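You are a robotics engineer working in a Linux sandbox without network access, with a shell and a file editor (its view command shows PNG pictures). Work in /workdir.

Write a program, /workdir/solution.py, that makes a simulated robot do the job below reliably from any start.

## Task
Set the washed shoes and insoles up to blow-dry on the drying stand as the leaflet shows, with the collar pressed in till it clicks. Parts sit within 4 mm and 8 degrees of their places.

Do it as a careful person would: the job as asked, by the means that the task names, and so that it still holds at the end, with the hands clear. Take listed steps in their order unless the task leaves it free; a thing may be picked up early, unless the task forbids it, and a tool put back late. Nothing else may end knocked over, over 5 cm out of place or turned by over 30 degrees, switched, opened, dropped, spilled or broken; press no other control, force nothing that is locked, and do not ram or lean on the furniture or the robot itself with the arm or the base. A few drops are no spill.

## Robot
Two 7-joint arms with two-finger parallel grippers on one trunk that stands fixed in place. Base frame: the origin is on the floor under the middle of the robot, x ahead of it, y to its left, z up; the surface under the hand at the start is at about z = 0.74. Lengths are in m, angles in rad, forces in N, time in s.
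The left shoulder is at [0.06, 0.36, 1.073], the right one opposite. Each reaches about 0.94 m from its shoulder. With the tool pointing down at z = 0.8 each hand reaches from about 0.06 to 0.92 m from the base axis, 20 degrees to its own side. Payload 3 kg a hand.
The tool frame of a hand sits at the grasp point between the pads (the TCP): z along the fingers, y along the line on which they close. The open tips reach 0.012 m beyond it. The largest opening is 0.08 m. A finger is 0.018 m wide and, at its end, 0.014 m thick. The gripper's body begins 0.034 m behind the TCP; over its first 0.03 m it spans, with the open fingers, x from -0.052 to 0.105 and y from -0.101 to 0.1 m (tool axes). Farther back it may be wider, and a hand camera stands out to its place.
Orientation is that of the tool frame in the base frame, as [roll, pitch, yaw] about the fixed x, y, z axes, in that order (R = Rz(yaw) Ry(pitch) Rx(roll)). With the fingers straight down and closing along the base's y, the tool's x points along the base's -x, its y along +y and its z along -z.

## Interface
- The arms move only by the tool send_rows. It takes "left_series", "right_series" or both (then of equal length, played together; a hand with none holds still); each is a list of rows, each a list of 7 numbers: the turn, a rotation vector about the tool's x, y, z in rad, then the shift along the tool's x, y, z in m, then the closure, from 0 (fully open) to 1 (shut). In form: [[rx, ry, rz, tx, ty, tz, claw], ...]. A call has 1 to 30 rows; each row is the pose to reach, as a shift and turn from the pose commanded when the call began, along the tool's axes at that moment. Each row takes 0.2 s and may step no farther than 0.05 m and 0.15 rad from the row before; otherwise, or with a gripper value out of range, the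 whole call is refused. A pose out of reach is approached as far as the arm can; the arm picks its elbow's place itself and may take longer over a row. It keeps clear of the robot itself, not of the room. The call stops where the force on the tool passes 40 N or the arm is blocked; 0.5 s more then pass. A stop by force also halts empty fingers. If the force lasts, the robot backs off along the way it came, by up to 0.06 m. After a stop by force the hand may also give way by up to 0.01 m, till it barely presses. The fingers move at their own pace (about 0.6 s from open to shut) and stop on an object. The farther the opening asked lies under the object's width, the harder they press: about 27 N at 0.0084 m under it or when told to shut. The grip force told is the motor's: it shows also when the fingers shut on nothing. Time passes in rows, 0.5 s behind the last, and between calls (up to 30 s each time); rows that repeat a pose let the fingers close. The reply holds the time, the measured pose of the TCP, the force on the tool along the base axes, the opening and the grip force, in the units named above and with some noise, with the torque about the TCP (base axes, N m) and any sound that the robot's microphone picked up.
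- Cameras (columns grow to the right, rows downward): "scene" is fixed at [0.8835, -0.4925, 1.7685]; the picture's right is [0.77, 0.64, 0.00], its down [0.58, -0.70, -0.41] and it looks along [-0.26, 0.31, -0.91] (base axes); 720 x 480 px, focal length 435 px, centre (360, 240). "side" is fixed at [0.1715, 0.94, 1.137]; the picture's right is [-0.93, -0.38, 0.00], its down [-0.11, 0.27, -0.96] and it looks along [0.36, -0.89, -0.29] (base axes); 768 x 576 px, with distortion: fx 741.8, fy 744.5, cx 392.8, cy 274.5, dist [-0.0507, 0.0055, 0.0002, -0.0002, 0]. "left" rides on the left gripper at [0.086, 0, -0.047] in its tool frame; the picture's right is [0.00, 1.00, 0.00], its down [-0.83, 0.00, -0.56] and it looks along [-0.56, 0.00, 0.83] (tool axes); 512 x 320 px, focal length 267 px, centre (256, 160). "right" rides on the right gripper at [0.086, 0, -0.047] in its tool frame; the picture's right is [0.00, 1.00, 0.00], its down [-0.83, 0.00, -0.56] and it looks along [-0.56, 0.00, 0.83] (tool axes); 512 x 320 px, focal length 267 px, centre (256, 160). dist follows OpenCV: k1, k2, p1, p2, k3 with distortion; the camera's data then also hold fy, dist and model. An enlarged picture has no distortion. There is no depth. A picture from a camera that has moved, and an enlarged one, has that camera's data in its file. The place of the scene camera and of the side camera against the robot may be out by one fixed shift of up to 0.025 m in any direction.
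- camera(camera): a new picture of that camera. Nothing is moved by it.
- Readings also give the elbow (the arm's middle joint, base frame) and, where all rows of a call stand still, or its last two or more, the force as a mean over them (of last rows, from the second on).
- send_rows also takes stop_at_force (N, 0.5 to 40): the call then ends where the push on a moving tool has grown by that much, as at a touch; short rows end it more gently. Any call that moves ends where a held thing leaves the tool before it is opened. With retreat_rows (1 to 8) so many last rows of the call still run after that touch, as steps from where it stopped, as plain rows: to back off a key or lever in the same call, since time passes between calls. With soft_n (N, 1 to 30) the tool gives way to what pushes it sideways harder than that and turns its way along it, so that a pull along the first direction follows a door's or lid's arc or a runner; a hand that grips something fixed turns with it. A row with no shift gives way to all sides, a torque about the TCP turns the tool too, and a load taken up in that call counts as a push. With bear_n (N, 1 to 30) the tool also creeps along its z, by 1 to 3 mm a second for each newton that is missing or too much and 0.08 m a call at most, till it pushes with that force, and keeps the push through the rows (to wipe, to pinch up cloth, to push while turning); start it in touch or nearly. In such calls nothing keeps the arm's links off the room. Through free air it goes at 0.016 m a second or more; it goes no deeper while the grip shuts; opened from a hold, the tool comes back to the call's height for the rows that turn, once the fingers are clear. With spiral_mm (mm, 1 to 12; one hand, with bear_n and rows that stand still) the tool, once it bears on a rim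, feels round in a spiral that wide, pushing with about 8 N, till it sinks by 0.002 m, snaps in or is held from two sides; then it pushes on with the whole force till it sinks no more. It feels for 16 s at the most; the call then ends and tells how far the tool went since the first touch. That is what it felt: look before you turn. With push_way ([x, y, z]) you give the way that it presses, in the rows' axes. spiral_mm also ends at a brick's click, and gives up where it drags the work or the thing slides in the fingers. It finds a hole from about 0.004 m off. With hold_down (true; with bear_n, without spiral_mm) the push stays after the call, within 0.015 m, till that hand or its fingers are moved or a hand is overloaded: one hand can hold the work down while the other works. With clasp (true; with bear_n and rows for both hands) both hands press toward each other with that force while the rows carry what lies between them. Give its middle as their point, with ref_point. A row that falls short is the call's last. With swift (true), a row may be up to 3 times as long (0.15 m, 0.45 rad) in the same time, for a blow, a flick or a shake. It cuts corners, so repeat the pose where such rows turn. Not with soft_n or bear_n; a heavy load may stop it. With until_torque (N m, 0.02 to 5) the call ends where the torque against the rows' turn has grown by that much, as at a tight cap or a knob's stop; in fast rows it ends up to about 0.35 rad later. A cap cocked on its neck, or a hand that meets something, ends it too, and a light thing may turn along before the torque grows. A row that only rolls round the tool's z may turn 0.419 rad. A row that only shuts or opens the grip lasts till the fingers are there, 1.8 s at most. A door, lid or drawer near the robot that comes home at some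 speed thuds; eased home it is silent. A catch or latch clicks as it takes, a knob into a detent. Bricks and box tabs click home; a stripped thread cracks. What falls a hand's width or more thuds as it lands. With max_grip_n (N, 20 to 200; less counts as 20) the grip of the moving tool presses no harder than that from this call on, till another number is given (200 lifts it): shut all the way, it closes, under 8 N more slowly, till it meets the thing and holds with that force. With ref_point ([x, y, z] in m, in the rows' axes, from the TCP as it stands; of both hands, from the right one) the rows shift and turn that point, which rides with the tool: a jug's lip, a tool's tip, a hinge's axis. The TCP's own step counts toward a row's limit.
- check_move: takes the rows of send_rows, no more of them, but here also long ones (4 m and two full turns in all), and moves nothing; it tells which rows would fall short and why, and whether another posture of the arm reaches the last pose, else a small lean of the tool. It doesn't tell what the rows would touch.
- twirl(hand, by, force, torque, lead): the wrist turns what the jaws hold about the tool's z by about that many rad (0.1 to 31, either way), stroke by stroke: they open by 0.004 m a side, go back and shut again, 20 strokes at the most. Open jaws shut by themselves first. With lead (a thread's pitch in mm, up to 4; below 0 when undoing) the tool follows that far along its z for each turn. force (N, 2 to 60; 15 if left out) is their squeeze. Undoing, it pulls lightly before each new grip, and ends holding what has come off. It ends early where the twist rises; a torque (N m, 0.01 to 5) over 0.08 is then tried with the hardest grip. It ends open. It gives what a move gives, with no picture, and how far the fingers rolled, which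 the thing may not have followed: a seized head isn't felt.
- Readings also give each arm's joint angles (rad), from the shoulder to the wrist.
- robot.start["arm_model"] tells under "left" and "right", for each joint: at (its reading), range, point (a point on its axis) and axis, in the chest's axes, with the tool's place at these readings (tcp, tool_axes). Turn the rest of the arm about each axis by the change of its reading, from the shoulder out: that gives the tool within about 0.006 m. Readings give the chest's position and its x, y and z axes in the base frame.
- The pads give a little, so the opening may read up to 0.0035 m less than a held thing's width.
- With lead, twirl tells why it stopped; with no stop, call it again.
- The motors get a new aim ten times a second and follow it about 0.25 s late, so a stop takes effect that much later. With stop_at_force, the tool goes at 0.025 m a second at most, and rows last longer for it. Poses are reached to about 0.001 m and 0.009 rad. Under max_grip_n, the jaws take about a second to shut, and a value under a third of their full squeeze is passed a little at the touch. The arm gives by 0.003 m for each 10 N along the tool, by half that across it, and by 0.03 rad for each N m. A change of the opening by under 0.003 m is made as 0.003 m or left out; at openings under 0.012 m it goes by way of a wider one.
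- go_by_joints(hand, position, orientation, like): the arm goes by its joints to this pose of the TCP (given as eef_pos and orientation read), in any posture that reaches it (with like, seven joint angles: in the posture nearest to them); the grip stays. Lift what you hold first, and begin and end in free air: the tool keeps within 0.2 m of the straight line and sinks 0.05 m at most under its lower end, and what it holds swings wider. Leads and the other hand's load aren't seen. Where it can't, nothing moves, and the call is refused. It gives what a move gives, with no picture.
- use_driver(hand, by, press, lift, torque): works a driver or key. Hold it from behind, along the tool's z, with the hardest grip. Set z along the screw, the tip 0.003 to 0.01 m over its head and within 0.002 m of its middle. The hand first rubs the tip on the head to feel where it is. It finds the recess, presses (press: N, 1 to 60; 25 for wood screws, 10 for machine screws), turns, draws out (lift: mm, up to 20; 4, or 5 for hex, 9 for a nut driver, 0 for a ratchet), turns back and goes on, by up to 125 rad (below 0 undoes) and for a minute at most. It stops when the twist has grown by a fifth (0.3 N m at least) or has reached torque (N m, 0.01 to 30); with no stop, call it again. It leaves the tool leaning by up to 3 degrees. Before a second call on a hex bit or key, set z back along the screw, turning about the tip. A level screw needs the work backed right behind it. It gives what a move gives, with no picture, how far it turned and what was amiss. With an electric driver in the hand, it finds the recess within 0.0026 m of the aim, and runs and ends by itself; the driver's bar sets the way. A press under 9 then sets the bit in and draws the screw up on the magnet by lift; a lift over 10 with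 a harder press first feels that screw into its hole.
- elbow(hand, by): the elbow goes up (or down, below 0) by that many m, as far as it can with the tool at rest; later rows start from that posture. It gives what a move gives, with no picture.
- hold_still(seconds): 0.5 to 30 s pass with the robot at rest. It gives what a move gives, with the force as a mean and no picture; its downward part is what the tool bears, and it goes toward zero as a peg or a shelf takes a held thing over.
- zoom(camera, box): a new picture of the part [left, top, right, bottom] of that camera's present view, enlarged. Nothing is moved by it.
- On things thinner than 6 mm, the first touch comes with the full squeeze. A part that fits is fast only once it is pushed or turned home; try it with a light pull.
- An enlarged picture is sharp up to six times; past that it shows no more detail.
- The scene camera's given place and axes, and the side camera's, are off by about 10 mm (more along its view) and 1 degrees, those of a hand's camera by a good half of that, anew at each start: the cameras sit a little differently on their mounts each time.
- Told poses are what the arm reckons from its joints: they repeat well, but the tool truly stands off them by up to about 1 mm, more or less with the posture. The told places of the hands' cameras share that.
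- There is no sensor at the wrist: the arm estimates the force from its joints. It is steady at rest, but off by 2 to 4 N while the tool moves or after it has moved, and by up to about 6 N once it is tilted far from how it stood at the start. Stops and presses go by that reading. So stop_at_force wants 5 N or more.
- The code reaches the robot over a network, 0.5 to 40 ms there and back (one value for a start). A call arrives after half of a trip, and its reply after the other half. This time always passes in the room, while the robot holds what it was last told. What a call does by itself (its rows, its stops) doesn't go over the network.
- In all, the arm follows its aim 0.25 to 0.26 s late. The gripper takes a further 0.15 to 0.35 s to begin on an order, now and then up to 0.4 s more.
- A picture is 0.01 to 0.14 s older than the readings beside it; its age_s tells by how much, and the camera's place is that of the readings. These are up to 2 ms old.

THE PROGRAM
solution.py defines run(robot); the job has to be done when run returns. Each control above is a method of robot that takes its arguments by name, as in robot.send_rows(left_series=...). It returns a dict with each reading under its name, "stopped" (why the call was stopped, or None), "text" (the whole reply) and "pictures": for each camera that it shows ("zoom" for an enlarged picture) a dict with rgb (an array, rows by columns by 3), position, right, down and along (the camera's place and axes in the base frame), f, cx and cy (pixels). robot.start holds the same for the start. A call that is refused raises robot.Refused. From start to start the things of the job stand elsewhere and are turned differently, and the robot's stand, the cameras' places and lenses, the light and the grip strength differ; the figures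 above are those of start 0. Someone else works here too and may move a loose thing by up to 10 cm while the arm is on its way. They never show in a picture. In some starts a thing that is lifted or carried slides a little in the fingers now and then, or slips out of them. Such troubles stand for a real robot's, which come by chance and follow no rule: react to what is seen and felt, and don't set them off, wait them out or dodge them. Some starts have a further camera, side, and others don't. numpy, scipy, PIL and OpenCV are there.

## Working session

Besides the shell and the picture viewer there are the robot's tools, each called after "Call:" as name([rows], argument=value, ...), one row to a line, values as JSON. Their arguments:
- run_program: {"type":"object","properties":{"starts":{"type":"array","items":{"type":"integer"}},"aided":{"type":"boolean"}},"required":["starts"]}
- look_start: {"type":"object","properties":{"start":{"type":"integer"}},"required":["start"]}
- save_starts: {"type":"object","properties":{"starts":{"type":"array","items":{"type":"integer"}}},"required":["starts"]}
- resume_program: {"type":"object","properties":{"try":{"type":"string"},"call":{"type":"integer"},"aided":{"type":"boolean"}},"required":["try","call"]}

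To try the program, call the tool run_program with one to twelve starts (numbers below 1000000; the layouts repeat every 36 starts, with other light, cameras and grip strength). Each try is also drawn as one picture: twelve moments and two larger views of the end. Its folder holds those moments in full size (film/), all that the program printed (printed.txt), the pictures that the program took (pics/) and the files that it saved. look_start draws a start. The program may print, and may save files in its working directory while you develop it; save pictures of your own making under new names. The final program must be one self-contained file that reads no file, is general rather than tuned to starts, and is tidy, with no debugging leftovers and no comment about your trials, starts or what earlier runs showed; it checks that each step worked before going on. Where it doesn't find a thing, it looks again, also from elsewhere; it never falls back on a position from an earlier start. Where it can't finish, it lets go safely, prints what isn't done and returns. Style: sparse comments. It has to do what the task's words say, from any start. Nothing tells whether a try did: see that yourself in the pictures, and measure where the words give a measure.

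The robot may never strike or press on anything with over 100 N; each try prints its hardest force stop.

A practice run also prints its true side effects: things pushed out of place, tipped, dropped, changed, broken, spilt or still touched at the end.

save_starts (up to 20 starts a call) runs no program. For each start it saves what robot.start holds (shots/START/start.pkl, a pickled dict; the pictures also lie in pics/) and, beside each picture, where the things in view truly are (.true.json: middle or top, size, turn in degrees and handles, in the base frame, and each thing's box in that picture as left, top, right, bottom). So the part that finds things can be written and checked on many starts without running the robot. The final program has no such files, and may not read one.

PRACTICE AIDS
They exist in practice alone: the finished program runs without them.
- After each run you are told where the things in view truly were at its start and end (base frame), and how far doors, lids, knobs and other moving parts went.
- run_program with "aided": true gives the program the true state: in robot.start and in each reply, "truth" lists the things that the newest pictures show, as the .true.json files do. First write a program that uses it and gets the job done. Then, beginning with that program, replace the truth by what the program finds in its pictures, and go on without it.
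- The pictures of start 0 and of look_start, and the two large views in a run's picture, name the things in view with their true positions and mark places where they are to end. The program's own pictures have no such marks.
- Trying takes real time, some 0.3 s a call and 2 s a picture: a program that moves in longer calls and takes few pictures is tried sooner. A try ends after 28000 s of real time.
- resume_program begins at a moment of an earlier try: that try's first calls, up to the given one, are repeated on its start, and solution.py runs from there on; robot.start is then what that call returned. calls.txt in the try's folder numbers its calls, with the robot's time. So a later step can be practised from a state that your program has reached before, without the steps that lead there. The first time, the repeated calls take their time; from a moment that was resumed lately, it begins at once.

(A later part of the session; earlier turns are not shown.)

```bash
cd /workdir && ls && wc -l src/* && cat src/g_job.py
```

```text
bak
base.py
build.sh
exp1.py
pics
py
runs
shots
solution.py
src
start0
tmp
tools
   302 src/a_geometry.py
   213 src/b_arm.py
   173 src/c_vision.py
   171 src/d_things.py
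   234 src/e_find.py
   339 src/f_plan.py
   936 src/g_job.py
   173 src/z_dev.py
  2541 total


# ---------------------------------------------------------------- knowing where things are

ALLOWED = (4, 8)
ROUGHLY = (7, 14)
NEAR = (14, 25)
LEANS = np.array([shift(z=5) @ turn(x=lean) @ shift(z=-5) for lean in (-5, 0, 5)])
FINGERTIPS = np.array([spin @ turn(y=tilt) @ shift(-10 * (tilt > 0), 0, 12) @ DOWN @ turn(z=flip)
                       for spin in SPINS[::2] for tilt in (0, 25, 45) for flip in (0, 90, 180, 270)])
ASKEW = np.array([shift(z=rise) @ spin @ turn(y=12) @ inv(spin) for rise in (6, 13, 20) for spin in SPINS[::3]])
NUDGES = np.array([(0, 0), (0, 5), (0, -5), (5, 0), (-5, 0), (7, 7), (7, -7), (-7, 7), (-7, -7)])


class Scene:
    """The arms, the things on the table and the ways to keep track of them.

    built_in holds the seats of the parts that later ones cover; they are known by the stand's place.
    lost holds the things that were last forgotten, as a hint where to look for them.
    hunches holds the sightings that fell a little short, with their scores.
    """

    def __init__(self, robot):
        self.sounds = []
        self.arms = {side: Arm(robot, side, self.sounds) for side in SIDES}
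        self.table, self.things, self.built_in = Table(), [], {}
        self.setbacks, self.aim, self.lost, self.hunches = [], None, [], []
        for side, arm in self.arms.items():
            arm.partner = self.arms[other_side(side)]

    def all(self, kind):
        return [thing for thing in self.things if thing.kind is kind]

    def others(self, *things):
        return [other for other in self.things if other not in things]

    def held(self):
        return [arm.held for arm in self.arms.values() if arm.held]

    def missing(self):
        return [kind for kind in KINDS if len(self.all(kind)) < kind.count]

    def forget(self, thing):
        self.things.remove(thing)
        self.lost = [thing, *self.lost[:3]]

    def headroom(self):
        """The height up to which there may be things that aren't known."""
        return max(({LEAFLET: 265, DRYER: 190}.get(kind, 80) for kind in self.missing()), default=0)

    def room(self, *without):
        return Room(self.others(*without), self.table, self.headroom(), self.setbacks)

    def present(self, *without):
        """The room with the arms where they are now."""
        hands = {side: (arm.T, arm.gap) for side, arm in self.arms.items()}
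        return Room(self.others(*without), self.table, self.headroom(), self.setbacks, hands)

    @property
    def stand(self):
        return self.all(STAND)[0]

    def sitter(self, seat, leeway):
        """The thing that rests within the leeway (mm, degrees) of the seat, if any."""
        home = self.stand.T @ seat.local @ seat.sag
        for thing in self.others(*self.held()):
            if thing.kind is seat.kind and np.less(seat.kind.misfit(thing.T, home), leeway).all():
                return thing

    def go(self, arm, T):
        """Takes the hand to T in stretches, shorter ones near the wall, and sets the elbow right between them."""
        arm.untangle()
        room = self.present(arm.held)
        poses = room.route(arm, T)
        while True:
            elbows = posture(arm.side, np.array([arm.T, *poses[:10]]))[2]
            stretch = int(np.clip((elbows[:, 1].min() - self.table.right - 110) / 18, 3, 10))
            if abs(arm.joints[2]) > 0.035 * stretch and room.gap(arm.side, arm.T, arm.gap, arm.load) > 16:
                arm.assume(arm.T)
            if not poses:
                return
            stretch = 3 if abs(arm.joints[2]) > 0.5 else stretch
            arm.follow(poses[:stretch])
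            poses = poses[stretch:]

    def go_look(self, arm, T):
        """Takes an empty hand as far towards a viewpoint as it gets."""
        arm.opening = WIDE
        try:
            self.go(arm, T)
        except Slip:
            raise
        except Mishap as mishap:
            log('LOOK', mishap)
            self.setbacks.append((arm.side, T))
            self.back_off(arm)

    def back_off(self, arm):
        """Draws an empty hand gently out of whatever it is in."""
        if not arm.held and self.present().gap(arm.side, arm.T, WIDE) < 12:
            back = arm.T @ shift(z=-50)
            arm.play(between(arm.T, back if back[2, 3] > arm.T[2, 3] else shift(z=20) @ back, 12, 6), stop_at_force=15)

    def park(self, arm):
        if apart(arm.T, PARK[arm.side])[0] > 20:
            self.go(arm, PARK[arm.side])

    def use(self, side):
        self.park(self.arms[side].partner)
        return self.arms[side]

    def views(self, side, spots, distance, headings=(None,)):
        """Pictures of those spots that the hand can get a look at."""
        arm, views = self.use(side), []
        for spot, heading in itertools.product(spots, headings):
            T = self.room().viewpoint(side, np.array(spot, float), distance, heading)[1]
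            if T is not None:
                self.go_look(arm, T)
                views.append(arm.picture())
        return views

    def overview(self, side, offset=0):
        sign = 1 if side == 'left' else -1
        spots = [(x + offset, sign * (y + offset), 0) for x, y in ((470, 130), (820, 130), (820, 400), (470, 400))]
        return self.views(side, spots, 430)

    def glances(self, spot, distance=300):
        """Pictures of the spot from three sides, by the empty hand that gets there best."""
        options = []
        for side in SIDES:
            cost, T = self.room().viewpoint(side, spot, distance)
            if T is not None and not self.arms[side].held:
                options.append((cost + length(T[:3, 3] - self.arms[side].T[:3, 3]) / 300, side, heading_of(T @ DOWN)))
        if not options:
            return []
        _, side, yaw = min(options)
        return self.views(side, [spot], distance, yaw + np.array([-65, 0, 65]))

    def survey(self):
        """Measures the table, finds the things and sets the hands' cameras right."""
        views, arms = [], list(self.arms.values())
        for arm in arms:
            own = self.overview(arm.side)
            arm.white = white_of(own)
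            locate_fingers(arm, own)
            if arm.side == 'left':
                self.table.measure(own)
            views += own
        self.find(views, (LEAFLET, STAND))
        if self.all(STAND):
            calibrate(arms, [self.stand], views, (8, 6, 4, 3, 2))
        self.find(views)
        self.seek(views, False, (LEAFLET, STAND, DRYER))
        for side, headings in (('right', (-50, 20, 90)), ('left', (-90, -20, 50))):
            views += self.views(side, [self.stand.middle], 330, headings)
        calibrate(arms, [self.stand], views, (6, 4, 3))
        for arm in arms:
            locate_fingers(arm, views)
        calibrate(arms, self.things, views, (6, 4, 2.5, 1.5, 1.5))
        self.find(views)
        for thing in self.all(SPOUT) + self.all(JOINER):
            kind, clues = thing.kind, Clues(views, self.others(thing), self.table)
            own, *reverse = (clues.refine(Thing(kind, thing.T @ T))[0] for T in (np.eye(4), *kind.reversals))
            log('ends', round(own, 2), np.round(reverse, 2))
            if own < kind.needs + 0.08 or any(own < score + 0.18 for score in reverse):
                self.inspect(thing)
        self.seek(views, False)

    def sightings(self, clues, kind, fallen):
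        """The best guesses at one more thing of the kind, with their scores."""
        found = [clues.search(kind)] if fallen or kind is not INSOLE else []
        for rack in self.all(RACK) if kind is INSOLE else ():
            found += clues.racked(rack, [y for y in (-20, 20) if all(
                length(apply(rack.T, (0, y, 41)) - insole.middle) > 15 for insole in self.all(INSOLE))])
        if kind is DRYER:
            found.append(clues.search(kind, rests=[IN_HOLDER.local @ IN_HOLDER.sag]))
            found += [clues.choose(kind, holder.T @ IN_HOLDER.local @ SPINS) for holder in self.all(HOLDER)]
        if kind is HOLDER:
            found += [clues.choose(kind, shift(*dryer.T[:2, 3]) @ SPINS) for dryer in self.all(DRYER)]
        found += [clues.refine(Thing(kind, t.T), t.spread is LOOSE) for t in self.lost if t.kind is kind]
        if fallen and kind.candidates:
            if self.all(STAND):
                seats = np.array([self.stand.T @ seat.local @ seat.sag for seat in SEATS if seat.kind is kind])
                found += [clues.refine(Thing(kind, T @ alike)) for T in seats for alike in kind.alike]
                for score, thing in (clues.refine(Thing(kind, T @ askew), True) for T in seats for askew in ASKEW):
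                    found.append((max(score, kind.needs * (score > 0.8)), thing))
            score, thing = clues.search(kind, True)
            found.append((score - 0.15, thing))
        return found

    def find(self, views, kinds=KINDS, fallen=False):
        """Adds the missing things that the views show, and tries again if the new ones may have hidden others."""
        clues, count = Clues(views, self.others(*self.held()), self.table), len(self.things)
        for kind in kinds:
            misses = 0
            while kind in self.missing() and misses < 2:
                score, thing = max(self.sightings(clues, kind, fallen), key=first, default=(0, None))
                log('find', kind.name, round(score, 2), thing and six(thing.T))
                if score < kind.needs:
                    misses += 1
                    self.hunches += [(score, thing)] * int(score > kind.needs - 0.3)
                else:
                    self.things.append(thing)
                    clues.add(thing)
        if len(self.things) > count and set(kinds) & set(self.missing()):
            self.find(views, kinds, fallen)

    def follow_hunches(self, kinds, fallen):
        """Takes a close look at up to three spots where something that is missing seemed to be."""
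        spots = []
        for _, thing in sorted(self.hunches, key=first, reverse=True):
            if thing.kind in set(kinds) & set(self.missing()) and len(spots) < 3:
                if all(length(thing.middle - spot) > 60 for spot in spots):
                    spots.append(thing.middle)
                    log('HUNCH', thing.kind.name, thing.middle.round())
                    self.find(self.glances(thing.middle, 150 + thing.mesh.radius), [thing.kind], fallen)
        self.hunches = []

    def seek(self, views, fallen=True, kinds=KINDS):
        """Looks over the whole table, and again from other places, as long as one of these kinds is missing."""
        for offset in (-40, 50, 0, None):
            self.follow_hunches(kinds, fallen)
            wanted = [kind for kind in self.missing() if kind in kinds]
            if not wanted:
                return
            if offset is None:
                raise Stuck(f'the {wanted[0].name} cannot be found')
            for side in SIDES:
                if not self.arms[side].held:
                    views = views[-10:] + self.overview(side, offset)
            self.find(views, fallen=fallen or not offset)

    def track(self, thing, views, spread=None):
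        """Fits the thing anew, with whatever is seated on it, and returns the share of its outline that is found."""
        riders = {self.sitter(seat, NEAR) for seat in SEATS} - {None} if thing.kind is STAND else ()
        before, level, others = thing.T, thing.level, self.others(thing)
        if spread is None:
            spread = SLIDING if thing.spread is LOOSE and len(views) < 2 else thing.spread
        starts = [before, *level @ LEANS] if thing.on_edge else before @ thing.kind.alike
        found = best_fit(thing, views, others, starts, spread)
        if found < 0.88 and spread[1] and not thing.on_edge:
            starts = [shift(*level[:2, :2] @ nudge) @ thing.T for nudge in NUDGES]
            found = best_fit(thing, views, others, starts, spread, enough=0.88)
        tell_ends(thing, views, others)
        for rider in riders:
            rider.T = thing.T @ inv(before) @ rider.T
        return found

    def update(self, views):
        """Corrects the things that the views show well and forgets those that are gone.

        Only its handle tells how the dryer is turned.
        """
        def shows(view, thing):
            points = apply(inv(thing.T), view.outline(thing, self.others(thing))[0])
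            return (length(view.T[:3, 3] - thing.middle) < 520
                    and view.project(apply(thing.T, thing.kind.marks[0]))[1].mean() > 0.6
                    and len(points[points[:, 0] > 70] if thing.kind is DRYER else points) > 25)

        for thing in self.others(*self.held(), *self.all(LEAFLET), *self.built_in):
            good = [view for view in views if shows(view, thing)]
            if len(good) > 1 and self.track(thing, good) < 0.42:
                self.forget(thing)

    def inspect(self, thing):
        """Finds the thing anew in close pictures."""
        views = self.glances(thing.middle, 150 + thing.mesh.radius)
        self.forget(thing)
        self.find(views, [thing.kind], True)

    def review(self, spot):
        """Takes a fresh look around the spot and finds whatever is no longer where it was."""
        if not self.missing():
            self.built_in = {thing: seat for thing, seat in self.built_in.items() if self.sitter(COVERS[seat], NEAR)}
        views = self.glances(spot)
        self.update(views)
        if self.missing():
            known = list(self.things)
            self.find(views, fallen=True)
            self.seek(views)
            for thing in self.others(*known):
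                self.inspect(thing)
            for thing, seat in self.built_in.items() if self.all(STAND) else ():
                thing.T = self.stand.T @ seat.local


# ---------------------------------------------------------------- the job

def slides(tool, grip, drops, tilts, sides):
    """Poses to which a held thing may have slid and turned between the pads, the likeliest first."""
    down = -tool[2, :3] * (1, 0, 1)
    aside = np.cross(down, (0, 1, 0))
    tries = itertools.product((0, 7, 14, 21, -7, 29)[:drops], (0, -9, 9, -18, 18, -28, 28, -38, 38)[:tilts],
                              (0, -9, 9)[:sides])
    return [tool @ shift(*(drop * down + x * aside)) @ turn(y=tilt) @ inv(grip)
            for drop, tilt, x in sorted(tries, key=np.linalg.norm)]


class Placing:
    """One attempt to carry the held thing to where and to leave it there.

    short is how far that pose lies above the seat, depth how far the thing is then sunk in, and slack how far from
    that pose it counts as arrived.
    watched tells whether the other hand has a view from the side; it is None until that hand is called.
< truncated lines 328-664 >
...lf.others(arm.held)
        found = best_fit(thing, [view], others, starts, spread, arm.T, 0.9)
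        if thing.kind is DRYER and found < 0.9:
            found = best_fit(thing, [view], others, thing.T @ DRYER.alike, spread, arm.T)
        grip, thing.T = inv(thing.T) @ arm.T, arm.T @ inv(arm.grip)
        return found, grip

    def check_grip(self, arm):
        """Measures how the held thing sits in the fingers and returns the share of its outline that is found.

        After the first time only a clear slide counts.
        """
        thing = arm.held
        if thing.kind is DRYER and arm.grasp.close:
            arm.unsure = True
            return 1
        view, edge_on = arm.picture(thing), thing.kind is INSOLE and arm.grasp.width < 6
        if arm.seen is None or edge_on:
            spread = (0, 1, 0, 0, 0, 0) if edge_on else (2, 1, 2, 0.01, 0.06, 0.01)
            found, arm.grip = self.fit_held(arm, view, [arm.T @ inv(arm.grip)], spread)
            arm.seen = arm.grip
        else:
            thing.T = arm.T @ inv(arm.seen)
            found = fit(thing, [view], self.others(thing), (1,), np.zeros(6), arm.T)
            better, seen = self.fit_held(arm, view, slides(arm.T, arm.seen, 4, 5, 1), (2, 1, 2, 0.04, 0.06, 0.02))
            log('regrip', round(found, 2), round(better, 2), six(inv(seen) @ arm.seen))
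            if better > found + 0.07 and (arm.unsure or np.greater(apart(inv(seen), inv(arm.seen)), (2, 3)).any()):
                found, arm.grip, arm.seen = better, arm.grip @ inv(arm.seen) @ seen, seen
                log('ADOPT')
            arm.unsure |= found < 0.66 or max(apart(arm.seen, arm.grasp.T)) > 7 or abs(arm.gap - arm.width) > 2
        thing.T = arm.T @ inv(arm.grip)
        return found

    def call_helper(self, arm):
        """Brings the other hand to where it sees the held thing from the side; False if that fails."""
        helper, thing, room = arm.partner, arm.held, self.present()
        rim = apply(inv(arm.grip), thing.mesh.hull[::len(thing.mesh.hull) // 40 + 1])

        def rate(T):
            eye = apply(inv(arm.T) @ T, CAMERA[:3, 3])
            hidden = hand_mesh(round(arm.gap)).hides(eye, rim).mean()
            crowded = max(110 - room.to_other_arm(helper.side, T, WIDE, bulk(helper.side, T)), 0)
            return 40 * hidden + 30 * (1 - abs(unit(eye)[1])) ** 2 + (crowded / 25) ** 2

        T = room.viewpoint(helper.side, thing.middle - 15 * UP, 340, slopes=(20, 32, 44), rate=rate)[1]
        if T is not None:
            self.go_look(helper, T)
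        return T is not None and apart(helper.T, T)[0] < 80

    def look_across(self, arm, view):
        """Measures with the other hand's camera how the held thing has slid; returns the share that is found."""
        found, grip = self.fit_held(arm, view, slides(arm.T, arm.grip, 6, 9, 3), (9, 1, 9, 0, 0.2, 0))
        grip = grip @ shift(y=(inv(grip) @ arm.grip)[1, 3])
        log('across', arm.held.kind.name, round(found, 2), six(inv(grip) @ arm.grip), truth_of(arm.held))
        if found > 0.6 and max(apart(inv(grip), inv(arm.grip))) > 1.2:
            arm.grip = arm.seen = grip
            arm.held.T = arm.T @ inv(grip)
        return found

    def hand_over(self, giver, where, twin, grasp):
        """Brings the held thing to where the other hand can take it with that grasp, and passes it on."""
        thing, taker = giver.held, giver.partner
        self.aim = giver.side, where
        self.lift(giver)
        self.go(giver, where)
        self.check_grip(giver)
        self.aim, taker.opening = (taker.side, thing.T @ twin @ grasp.T), grasp.opening
        self.go(taker, thing.T @ twin @ grasp.T @ shift(z=-STANDOFF))
        self.check_grip(giver)
        if giver.unsure:
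            giver.strange = self.look_across(giver, taker.picture(thing, 35)) < 0.55
        self.grip(taker, thing, thing.T @ twin @ grasp.T, grasp)
        giver.held = None
        giver.open(giver.grasp.opening)
        giver.line(giver.T @ shift(z=-STANDOFF), 12)
        self.park(giver)

    def lift(self, arm):
        if arm.held.mesh.lowest(arm.held.T) < 70:
            arm.line(shift(z=35) @ arm.T, 8)

    def put(self, arm, stop, where, opening):
        if stop.seat in SEATS:
            self.tries[stop.seat] += 1
        placing = Placing(self, arm, stop, where)
        placing.carry()
        placing.release(opening)

    def carry(self, thing, source, stop, side, g):
        """Works on one carry of a plan; False if it has to be planned anew, as it does after a handover."""
        passing, taking = isinstance(source, Handover), (source, side, g)
        if passing:
            pick, meeting, twin = source.choice(side, g)
            taking = source.source, 1 - side, pick
        arm = self.use(SIDES[taking[1]])
        if not arm.held:
            where, opening = taking[0].choice(*taking[1:])
            if not self.take(arm, thing, where, stop.holds[taking[2]], opening):
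                return False
        if passing:
            self.hand_over(arm, meeting, twin, stop.holds[g])
        else:
            self.put(arm, stop, *stop.choice(side, g))
        return not passing

    def idle(self, thing):
        """Whether this is a part that is neither seated nor in the rack."""
        seated = any(self.sitter(seat, NEAR) is thing for seat in SEATS)
        return bool(thing.kind.candidates) and not (seated or thing.on_edge)

    def loose(self, thing):
        return self.idle(thing) and not (thing.kind is DRYER and thing.T[2, 2] > 0.9)

    def move_aside(self, thing):
        """Lays the thing down on a free spot some way off, as it lies if it is loose; False if there is no way."""
        kind, room = thing.kind, self.room(thing)
        levels = [shift(*-apply(T, thing.mesh.centre)[:2], -thing.mesh.lowest(T)) @ T
                  for T in ([thing.T] if self.loose(thing) else kind.rests)]
        poses = np.array([shift(*spot) @ spin @ level for spot in self.free_spots(thing, room) for spin in SPINS
                          for level in levels if length(spot - thing.middle[:2]) > 110])
        for _ in range(5 if len(poses) else 0):
            cost, carries = self.plan(thing, Stop(kind, poses, abs(poses[:, 1, 3]) / 30))
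            log('ASIDE', kind.name, thing.middle.round(), round(cost, 1), len(carries))
            if cost > 90:
                break
            if self.carry(thing, *carries[0]) and len(carries) == 1:
                return True
        return False

    def make_room(self, thing, goal):
        """Moves aside the thing, a loose part next to it or one that is in the arm's way; False if none can be."""
        cloud = apply(thing.T, thing.mesh.cloud[::5])
        gaps = {t: cdist(cloud, apply(t.T, t.mesh.cloud[::5])).min() for t in self.things if self.idle(t)}
        for other in sorted(gaps, key=gaps.get):
            if gaps[other] < 45 and self.loose(other) or self.plan(thing, goal, other)[1]:
                if self.move_aside(other):
                    return True
        return False

    def drags(self, thing):
        """The clear ways to move a thing towards open space with the shut fingers, the best first.

        Each gives the hand, its pose, the shift, and whether it bears on the top rather than pushes from behind.
        """
        whole, room, cloud = self.room(), self.room(thing), apply(thing.T, thing.mesh.cloud)
        top = cloud[(cloud[:, 2] - 0.4 * length((cloud - thing.middle)[:, :2])).argmax()]
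        points = cloud[cloud[:, 2] > cloud[:, 2].min() + 3][::3] + UP

        def promise(way):
            gaps = np.array([room.distances(points + share * way, 45) for share in (0, 0.1, 0.25, 0.5, 0.75, 1)])
            blocked = (gaps < 3).mean(1)
            reach = min(length((top + way - shoulder)[:2]) for shoulder in SHOULDER.values())
            return gaps[-1].mean() - 250 * (blocked.max() - blocked[0]) - abs(reach - 560) / 6 + RANDOM.normal()

        def clear(room, side, poses):
            return all(np.isfinite(strain(side, T)) and room.gap(side, T, 0) > 2.5 for T in poses)

        ways = np.array([far * spin[:3, 0] for spin in SPINS for far in (45, 90, 135)])
        scores = np.array([promise(way) for way in ways])
        ways = [ways[k] for k in np.argsort(-scores)[:10] if scores[k] > scores.max() - 12]
        for on_top, way in itertools.product((False, True) if top[2] > 12 else (True,), ways):
            behind = thing.middle + unit(way) * (dot(cloud - thing.middle, unit(way)).min() - 25)
            poses = shift(*(top + 7 * UP if on_top else (*behind[:2], max(top[2] - 25, 7)))) @ FINGERTIPS
            costs = np.array([strain(side, poses) + room.doubt(side, poses) + 6 * poses[:, 2, 2] for side in SIDES])
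            for hand, k in sorted(np.argwhere(np.isfinite(costs)).tolist(), key=lambda at: costs[tuple(at)]):
                down = [shift(z=z) @ poses[k] for z in (0, 15, 30, 50)]
                along = [shift(*share * way) @ down[0] for share in (0.25, 0.5, 0.75, 1)] + [shift(*way) @ down[-1]]
                if clear(whole, SIDES[hand], down) and clear(room, SIDES[hand], along):
                    yield SIDES[hand], poses[k], way, on_top

    def drag(self, thing):
        for side, T, way, on_top in itertools.islice(self.drags(thing), 1):
            arm = self.use(side)
            log('DRAG', side, thing.middle.round(), way.round(), on_top, six(T @ DOWN))
            self.aim, arm.opening = (side, T), 0
            self.go(arm, shift(z=50) @ T)
            if arm.feel(shift(z=-15 * on_top) @ T, 6) == on_top:
                T = shift(z=-2 * on_top) @ arm.T
                arm.play([T, T, *between(T, shift(*way) @ T, 5, 3)], stop_at_force=18)
                log('  dragged', (arm.T - T)[:3, 3], arm.force, arm.gap)
                thing.T = shift(*(arm.T - T)[:2, 3]) @ thing.T
            arm.line(shift(z=50) @ arm.T)

    def bring(self, seats):
        """Takes one step towards filling one of the seats."""
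        kind = seats[0].kind
        for arm in self.arms.values():
            if arm.held and arm.held.kind is not kind:
                self.give_up(arm)
        for seat, cover in COVERS.items():
            if cover.kind is kind and self.sitter(seat, ROUGHLY):
                self.built_in[self.sitter(seat, ROUGHLY)] = seat
        settled = [self.sitter(seat, ROUGHLY) for seat in SEATS if seat.kind is kind and seat not in seats]
        things = self.held() or [thing for thing in self.all(kind) if thing not in settled]
        things.sort(key=lambda thing: abs(thing.middle[1]))
        seat = max(seats, key=lambda seat: (self.stand.T @ seat.local)[0, 3])
        for thing in list(things):
            spot = apply(inv(self.stand.T), thing.middle)
            if (abs(spot[:2]) < (170, 115)).all():
                things, seat = [thing], min(seats, key=lambda seat: length(seat.local[:3, 3] - spot))
        cost, carries, thing = min([(*self.plan(thing, self.goal(seat)), thing) for thing in things], key=first)
        log('plan', kind.name, round(cost, 1), len(carries), carries and type(carries[0][0]).__name__)
        if cost > 50 and self.sitter(seat, 1.5 * seat.leeway if carries else ROUGHLY):
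            self.tries[seat] += 4
            return
        strange = self.failures > 1 and any(arm.held and arm.strange for arm in self.arms.values())
        if strange or not carries or self.failures % 5 == 4:
            for arm in self.arms.values():
                if arm.held:
                    self.give_up(arm)
            if (carries or not self.make_room(thing, self.goal(seat))) and self.loose(thing):
                self.drag(thing)
            raise Mishap(f'there is no way to bring the {kind.name} to its place', thing)
        self.carry(thing, *carries[0])

    def recover(self, mishap):
        """Backs away and takes stock."""
        thing = mishap.thing
        if self.aim and not isinstance(mishap, Slip):
            self.setbacks.append(self.aim)
        spot = (thing.middle if thing else self.aim[1][:3, 3]) * (1, 1, 0)
        for arm in self.arms.values():
            self.back_off(arm)
            arm.unsure = True
        if thing in self.others(*self.held()):
            self.forget(thing)
        if self.missing() or not self.held() or isinstance(mishap, Jam):
            self.review(spot)

    def work(self):
        self.survey()
        trouble, shaken, checked = None, False, False
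        for _ in range(120):
            try:
                if trouble or self.missing():
                    mishap, trouble, shaken = trouble or Mishap('something is missing'), None, True
                    self.recover(mishap)
                elif shaken and not self.held():
                    shaken = False
                    self.review(self.stand.middle)
                elif self.next_seats():
                    checked = False
                    self.bring(self.next_seats())
                    self.failures = 0
                elif not checked:
                    self.review(self.all(DRYER)[0].middle)
                    self.review(self.stand.middle)
                    checked = True
                else:
                    return
            except Mishap as mishap:
                log('MISHAP', mishap)
                trouble, self.failures = mishap, self.failures + 1
                if self.failures > 16:
                    raise Stuck(str(mishap)) from mishap

    def set_down(self, arm):
        """Lowers the held thing as it is, on a free spot if there is one, and lets go."""
        thing = arm.held
        for spot in self.free_spots(thing, self.room(thing)):
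            with contextlib.suppress(Mishap):
                if arm.held:
                    self.lift(arm)
                    self.go(arm, shift(*(spot - thing.middle[:2]), 60 - thing.mesh.lowest(thing.T)) @ arm.T)
                break
        for _ in range(4):
            if not arm.held or arm.feel(shift(z=-100) @ arm.T, 7):
                break
        arm.held = None
        arm.open(arm.gap + 14)
        self.back_off(arm)

    def give_up(self, arm):
        thing = arm.held
        self.set_down(arm)
        raise Mishap(f'the {thing.kind.name} had to be set down', thing)

    def finish(self):
        """Gets the hands empty and clear, and tells what isn't done."""
        for arm in sorted(self.arms.values(), key=lambda arm: arm.T[2, 3]):
            with contextlib.suppress(Mishap, arm.robot.Refused):
                if arm.held:
                    self.set_down(arm)
                self.park(arm)
        undone = [seat.kind.name for seat in SEATS
                  if not (self.all(STAND) and self.sitter(seat, ALLOWED) and (self.clicked or seat.kind is not COLLAR))]
        print('Not in place: ' + ', '.join(undone) if undone else 'All parts are in place.')


def run(robot):
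    job = Job(robot)
    try:
        job.work()
    except (Mishap, Stuck, robot.Refused) as reason:
        print(f'Cannot go on: {reason}')
    job.finish()
```

```bash
cd /workdir && sed -n 322,668p src/g_job.py
```

```text
    @property
    def left(self):
        return dot(self.arm.T[:3, 3] - self.above(0)[:3, 3], self.way)

    @property
    def on_rim(self):
        return self.left > self.depth - 4 > 0

    def check_room(self):
        arm, T = self.arm, self.above(0)
        if self.job.room(self.thing).gap(arm.side, T, arm.gap) < -2 or np.isinf(strain(arm.side, T, 719)):
            raise Mishap(f'the {self.thing.kind.name} has turned too far in the fingers')

    def check_base(self):
        """Corrects the base's place as far as the hand's camera shows it."""
        base = self.base
        if base:
            view = self.arm.picture()
            shown = len(view.outline(base, self.job.others(base))[0])
            if shown > 80 and self.job.track(base, [view], (2, 2, 0, 0, 0, 0.006)) < 0.45:
                raise Mishap(f'the {base.kind.name} is not where it was', base)

    def side_view(self):
        """The other hand's picture. An insole is free along its slot, so the slot is measured in it as well."""
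        view = self.arm.partner.picture(self.thing, 35)
        if self.thing.kind is INSOLE and self.base:
            self.job.track(self.base, [view], (2, 0, 0, 0, 0, 0))
        return view

    def measure(self):
        """Measures the grip; what neither camera makes out between the fingers is taken no farther."""
        arm, found = self.arm, self.job.check_grip(self.arm)
        if arm.unsure and self.watched is None:
            self.watched = self.job.call_helper(arm)
        arm.strange = (self.job.look_across(arm, self.side_view()) if self.watched else found) < 0.55
        if arm.strange and found < 0.66:
            raise Mishap(f'the {self.thing.kind.name} cannot be made out between the fingers')
        self.check_room()

    def bear(self, force, **options):
        self.arm.play([self.arm.T] * 8, bear_n=force, push_way=(-self.way @ self.arm.T[:3, :3]).tolist(), **options)

    def rise(self, by):
        self.arm.line(shift(*(by * self.way)) @ self.arm.T, 8)

    def aim(self, height):
        self.check_base()
        self.measure()
        if self.arm.feel(self.above(height), 12):
            raise Jam(f'the {self.thing.kind.name} met something on its way down')
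        self.arm.settle(self.above(height))

    def lower(self):
        """Feels its way down, slowest at the rim, and gives way to the sides where it sticks; True if it arrives."""
        if not (self.on_rim and self.arm.feel(self.above(self.depth - 4), 6, 1)):
            self.arm.feel(self.above(0 if self.short > 1 else -3), 7)
        log('touch: left', round(self.left, 1))
        if self.left > 3:
            self.measure()
        before = np.inf
        while self.depth and self.slack - 1 < self.left < before - 2:
            before = self.left
            self.bear(9, soft_n=5)
            log('bear: left', round(self.left, 1), 'off', six(inv(self.above(self.left)) @ self.arm.T))
        return abs(self.left) < self.slack

    def realign(self):
        """Lines the thing up anew as the other hand sees it, but does not pull out what has entered and may cling."""
        if self.on_rim:
            self.rise(4)
        self.arm.unsure = True
        self.check_base()
        self.measure()
        self.arm.feel(self.above(self.left), 15)
        return self.lower()

    def feel_round(self):
        """Searches for the opening in a spiral and goes on down from where it is found."""
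        if not self.on_rim or self.thing.kind is INSOLE:
            return False
        self.bear(9, spiral_mm=3)
        log('spiral: left', round(self.left, 1), 'off', six(inv(self.above(self.left)) @ self.arm.T))
        self.local[:2, 3] = (inv(self.frame) @ self.thing.T)[:2, 3]
        return abs(self.left) < self.slack or not self.on_rim and self.lower()

    def sink(self):
        """An insole that went in leaning may jump when let go, so it is straightened and lowered if there is room."""
        arm, home, room = self.arm, self.frame @ self.seat.local, self.job.room(self.thing)
        lean = np.degrees(np.arcsin((inv(home) @ self.thing.T)[2, 1]))
        for rise, angle in itertools.product((0, 2, 4), np.linspace(np.copysign(5.5, lean), lean, 4)):
            T = home @ shift(z=10 + rise) @ turn(x=angle) @ shift(z=-10) @ arm.grip
            if np.isfinite(strain(arm.side, T)) and room.gap(arm.side, T, arm.gap) > 0:
                log('SINK', rise, angle)
                arm.feel(T, 9)
                return

    def swivel(self):
        """Turns the dryer round where it stands in the collar, if there is room for the hand and the handle."""
        arm, home, room = self.arm, self.frame @ self.local, self.job.room(self.thing)
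        head, yaw = arm.load[apply(inv(home) @ arm.T, arm.load)[:, 2] > 60], heading_of(inv(home) @ self.thing.T)
        for start in (yaw, yaw - np.copysign(360, yaw)):
            poses = [home @ turn(z=a) @ shift(z=2) @ arm.grip for a in np.linspace(start, 0, 2 + int(abs(start) / 12))]
            if all(np.isfinite(strain(arm.side, T)) and room.gap(arm.side, T, arm.gap, head) > 4 for T in poses):
                for T in poses:
                    if arm.feel(T, 14):
                        break
                    log('  swivel', round(heading_of(inv(home) @ self.thing.T)), arm.force, arm.joints[2], arm.gap)
                return

    def carry(self):
        arm, thing, depth = self.arm, self.thing, self.depth
        self.job.aim = arm.side, self.above(0)
        if self.seat is SEATS[-1] and apart(thing.T, self.frame @ self.local)[0] < 6:
            self.swivel()
        there = np.less(apart(thing.T, self.frame @ self.local), NEAR).all() and self.left < 4
        if there:
            arm.settle(shift(z=2) @ arm.T)
            heights = [2]
        else:
            self.check_room()
            self.job.lift(arm)
            self.job.go(arm, self.above(depth + 35))
            heights = [depth + 12, depth + (12 if thing.kind is INSOLE else 5)]
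        try:
            for height in heights:
                self.aim(height)
            if not (self.lower() or depth and (self.realign() or self.feel_round())):
                raise Jam(f'the {thing.kind.name} does not go down into its place')
        except Mishap:
            if arm.held and there and thing.kind is SPOUT:
                log('LEFT ON')
                return self.job.setbacks.append(self.job.aim)
            if arm.held and self.left < depth + 20:
                self.rise(depth + 20 - self.left)
            raise

    def release(self, opening):
        """Presses the thing home, lets go and looks at how it sits.

        The dryer is let go by degrees: if it tips over with a jolt, it can lever the collar out.
        """
        arm, thing, seat = self.arm, self.thing, self.seat
        if seat and seat.push > 7:
            self.bear(seat.push)
        if seat in SEATS[-2:] and not self.job.clicked:
            self.bear(30)
        if self.short > 1 and thing.kind is INSOLE:
            self.sink()
        log('put: left', round(self.left, 1))
        arm.held = None
        thing.T = self.frame @ (seat.local @ turn(z=heading_of(self.local)) @ seat.sag if seat else self.local)
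        for step in arm.gap + np.array([-3.5, 2.5, 12] if thing.kind is DRYER and seat else [12]):
            arm.open(min(opening, step))
        arm.line(arm.T @ shift(z=-STANDOFF), 12)
        self.check_base()
        self.job.watch(thing, [arm.picture(thing), self.side_view()] if self.watched else [arm.picture(thing)])


class Job(Scene):
    def __init__(self, robot):
        super().__init__(robot)
        self.tries, self.done, self.failures = dict.fromkeys(SEATS, 0), set(), 0

    @property
    def clicked(self):
        """The collar snaps as its catch takes and pops if it comes free."""
        return self.sounds[-1:] == ['snap']

    def filled(self, seat):
        """Whether the seat holds its thing. What was found right once is allowed a wider error of measurement."""
        if seat.kind is COLLAR:
            return self.clicked and bool(self.sitter(seat, ROUGHLY))
        if self.sitter(seat, seat.leeway * (1.3 if seat in self.done else 1)):
            self.done.add(seat)
            return True
        self.done.discard(seat)
        return False

    def next_seats(self):
        """The open seats of the first unfinished step, or of a held thing's step if it has something to go on.

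        After several tries a rough fit has to do.
        """
        steps = [[seat for seat in seats
                  if not (self.filled(seat) or self.tries[seat] > 3 and self.sitter(seat, ROUGHLY))] for seats in STEPS]
        for before, seats in zip([[], *STEPS], steps):
            if seats and seats[0].kind in [thing.kind for thing in self.held()]:
                if all(self.sitter(seat, ROUGHLY) for seat in before):
                    return seats
        return next(filter(None, steps), [])

    def free_spots(self, thing, room):
        """Up to four places in the middle of the table that have room for the thing."""
        spots, chosen = itertools.product(range(420, 700, 45), range(-360, 361, 45)), []
        for spot in sorted(spots, key=lambda s: abs(s[0] - 540) + abs(s[1])):
            if len(chosen) < 4 and all(length(np.subtract(spot, other)) > 120 for other in chosen):
                if room.to_things([(*spot, 15)], 200) > thing.mesh.radius + 25:
                    chosen.append(spot)
        return chosen

    def stations(self, thing, room):
        """Places where the thing can be put down to be taken anew."""
        kind, stops = thing.kind, []
        if kind is INSOLE:
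            rack = self.all(RACK)[0]
            return [Stop(kind, [rack.T @ seat.local @ twin], 0, seat, rack) for seat in IN_RACK for twin in RACK.twins
                    if room.to_things(apply(rack.T @ seat.local, [(0, 0, 35)])) > 10]
        yaws = (0,) if kind.round else range(0, 360 // len(kind.twins), 30)
        for spot, yaw, rest in itertools.product(self.free_spots(thing, room), yaws, kind.rests):
            T = turn(z=yaw) @ rest
            stops.append(Stop(kind, [shift(*(spot - apply(T, thing.mesh.centre)[:2])) @ T]))
        if kind is DRYER:
            sockets = [(self.all(HOLDER)[0], IN_HOLDER)] + [(self.stand, IN_COLLAR)] * self.clicked
            stops += [Stop(kind, [base.T @ seat.local @ shift(z=z) @ spin for z in (0, 8, 16)], (0, 1, 2), seat, base)
                      for base, seat in sockets for spin in SPINS]
        return stops

    def goal(self, seat):
        home = self.stand.T @ seat.local
        if seat.kind is not INSOLE:
            return Stop(seat.kind, [home], seat=seat, base=self.stand)
        leans = span(21, 3)
        sunk = np.minimum(20, 2.1 / np.tan(np.radians(abs(leans) + 0.01)))
        return Stop(INSOLE, [home @ shift(z=20 - d / 2) @ turn(x=a) @ shift(z=-d / 2) for a, d in zip(leans, sunk)],
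                    (leans / 5) ** 2 + 2 * (sunk < 19), seat, self.stand)

    def plan(self, thing, goal, *without):
        """The cost and the carries: direct if that is easy, else by way of a station or of the other hand.

        A spout that is on is only turned in place: if it were pulled off, its joiner would come along.
        """
        kind, room, source, own = thing.kind, self.room(thing, *without), Stop(thing.kind, [thing.T]), []
        if thing.on_edge:
            leans = span(21, 3)
            poses = [thing.level @ shift(z=10) @ turn(x=lean) @ shift(z=-10) for lean in leans]
            source = Stop(kind, poses, (leans / 3) ** 2, actual=thing.T)
        for arm in self.arms.values():
            if arm.held:
                source, own = InHand(arm), [Grasp(arm.grip, arm.grasp.width, 8, 0, arm.grasp.spare)]
        best = cheapest(room, kind.holds() + own, [source, goal], np.inf)
        if kind is SPOUT and goal.seat and self.sitter(goal.seat, NEAR if best[1] else ROUGHLY):
            return best
        for enough, spare, start in ((28, False, source), (50, True, source), (50, True, Handover(kind, source))):
            if best[0] > enough:
                stops = [start, goal, *self.stations(thing, room)]
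                best = min(best, cheapest(room, kind.holds(spare) + own, stops, best[0]), key=first)
        return best

    def watch(self, thing, views):
        """Fits the thing to a close picture of one hand or of both, and raises Mishap if it isn't there."""
        spread, least = None, 0.5 if self.failures > 1 else 0.64
        if thing.on_edge:
            spread, least = (4 * (len(views) > 1), 2, 0, 0.08, 0, 0.02), 0.3
        if self.track(thing, views, spread) < least:
            raise Mishap(f'the {thing.kind.name} is not where it was', thing)

    def take(self, arm, thing, where, grasp, opening):
        """Grips the thing as if it lay at where; False if it has moved so far that a new plan is needed."""
        def frame():
            return thing.level if thing.on_edge else thing.T

        seen_as, T = inv(frame()) @ where, where @ grasp.T
        self.aim, arm.opening = (arm.side, T), opening
        self.go(arm, T @ shift(z=-STANDOFF))
        for look in range(6):
            self.watch(thing, [arm.picture(thing)])
            before, T = T, frame() @ seen_as @ grasp.T
            if np.greater(apart(T, where @ grasp.T), (8, 8)).any():
                return False
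            arm.line(T @ shift(z=-45 if look else -55))
            if look and np.less(apart(T, before), (2.5, 3)).all():
                break
        racked = thing.on_edge and self.rack_of(thing)
        self.grip(arm, thing, T, grasp)
        if racked:
            self.ease(arm, racked)
        return True

    def rack_of(self, insole):
        return next((rack for rack in self.all(RACK) if length(rack.middle - insole.middle) < 50), None)

    def ease(self, arm, rack):
        """An insole that leans outward jams in the rack, so it is set upright, which draws the rack a little nearer."""
        insole = arm.held
        lean = np.degrees(np.arcsin(insole.T[2, 1]))
        way = -np.sign(lean) * insole.level[:3, 1]
        if abs(lean) > 7 and dot(way, insole.middle - rack.middle) > 0:
            angle = min(abs(lean) - 4, 10)
            pull = shift(*3.5 * angle * way)
            upright = insole.T @ shift(z=10) @ turn(x=-np.sign(lean) * angle) @ shift(z=-10)
            for thing in [rack] + [other for other in self.others(insole) if other.on_edge and self.rack_of(other)]:
                thing.T = pull @ thing.T
            log('EASE', lean, pull[:3, 3])
            arm.line(pull @ upright @ arm.grip, 3)

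    def grip(self, arm, thing, T, grasp):
        """Goes in along the fingers to T, shuts them and checks the hold."""
        opening, upright = arm.opening, thing.T[2, 2] > 0.9999 and thing.kind is not INSOLE
        arm.settle(T @ shift(z=-45))
        stopped = arm.feel(T, 9)
        if apply(T, hand_corners(opening))[:, 2].min() < 2.5:
            stopped = stopped or arm.feel(shift(z=-4) @ T, 6)
            arm.settle(shift(z=0.7) @ arm.T if stopped else T)
        if apart(arm.T, T)[0] > 3.5:
            raise Mishap(f'the hand met something on its way to the {thing.kind.name}', thing)
        grip = grasp.T @ shift(z=(inv(T) @ arm.T)[2, 3])
        arm.open(0)
        arm.held, arm.grasp, arm.grip, arm.seen, arm.width = thing, grasp, grip, None, arm.gap
        arm.unsure, arm.strange = thing.kind is INSOLE, False
        if not arm.grips(grasp) or abs(arm.gap - grasp.width) > 6 or self.check_grip(arm) < 0.3:
            arm.held = None
            arm.open(opening)
            raise Mishap(f'the {thing.kind.name} is not well between the fingers', thing)
        if upright:
            arm.unsure |= max(apart(arm.grip, grip)) > 4
            arm.grip, thing.T = grip, arm.T @ inv(grip)

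    def fit_held(self, arm, view, starts, spread):
        """The share of the held thing's outline that is found from the best of these starts, and the grip there."""
        thing, others = arm.held, self.others(arm.held)
        found = best_fit(thing, [view], others, starts, spread, arm.T, 0.9)
        if thing.kind is DRYER and found < 0.9:
            found = best_fit(thing, [view], others, thing.T @ DRYER.alike, spread, arm.T)
        grip, thing.T = inv(thing.T) @ arm.T, arm.T @ inv(arm.grip)
        return found, grip

    def check_grip(self, arm):
        """Measures how the held thing sits in the fingers and returns the share of its outline that is found.

        After the first time only a clear slide counts.
        """
        thing = arm.held
        if thing.kind is DRYER and arm.grasp.close:
            arm.unsure = True
            return 1
        view, edge_on = arm.picture(thing), thing.kind is INSOLE and arm.grasp.width < 6
        if arm.seen is None or edge_on:
            spread = (0, 1, 0, 0, 0, 0) if edge_on else (2, 1, 2, 0.01, 0.06, 0.01)
            found, arm.grip = self.fit_held(arm, view, [arm.T @ inv(arm.grip)], spread)
            arm.seen = arm.grip
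        else:
            thing.T = arm.T @ inv(arm.seen)
            found = fit(thing, [view], self.others(thing), (1,), np.zeros(6), arm.T)
            better, seen = self.fit_held(arm, view, slides(arm.T, arm.seen, 4, 5, 1), (2, 1, 2, 0.04, 0.06, 0.02))
            log('regrip', round(found, 2), round(better, 2), six(inv(seen) @ arm.seen))
            if better > found + 0.07 and (arm.unsure or np.greater(apart(inv(seen), inv(arm.seen)), (2, 3)).any()):
                found, arm.grip, arm.seen = better, arm.grip @ inv(arm.seen) @ seen, seen
```

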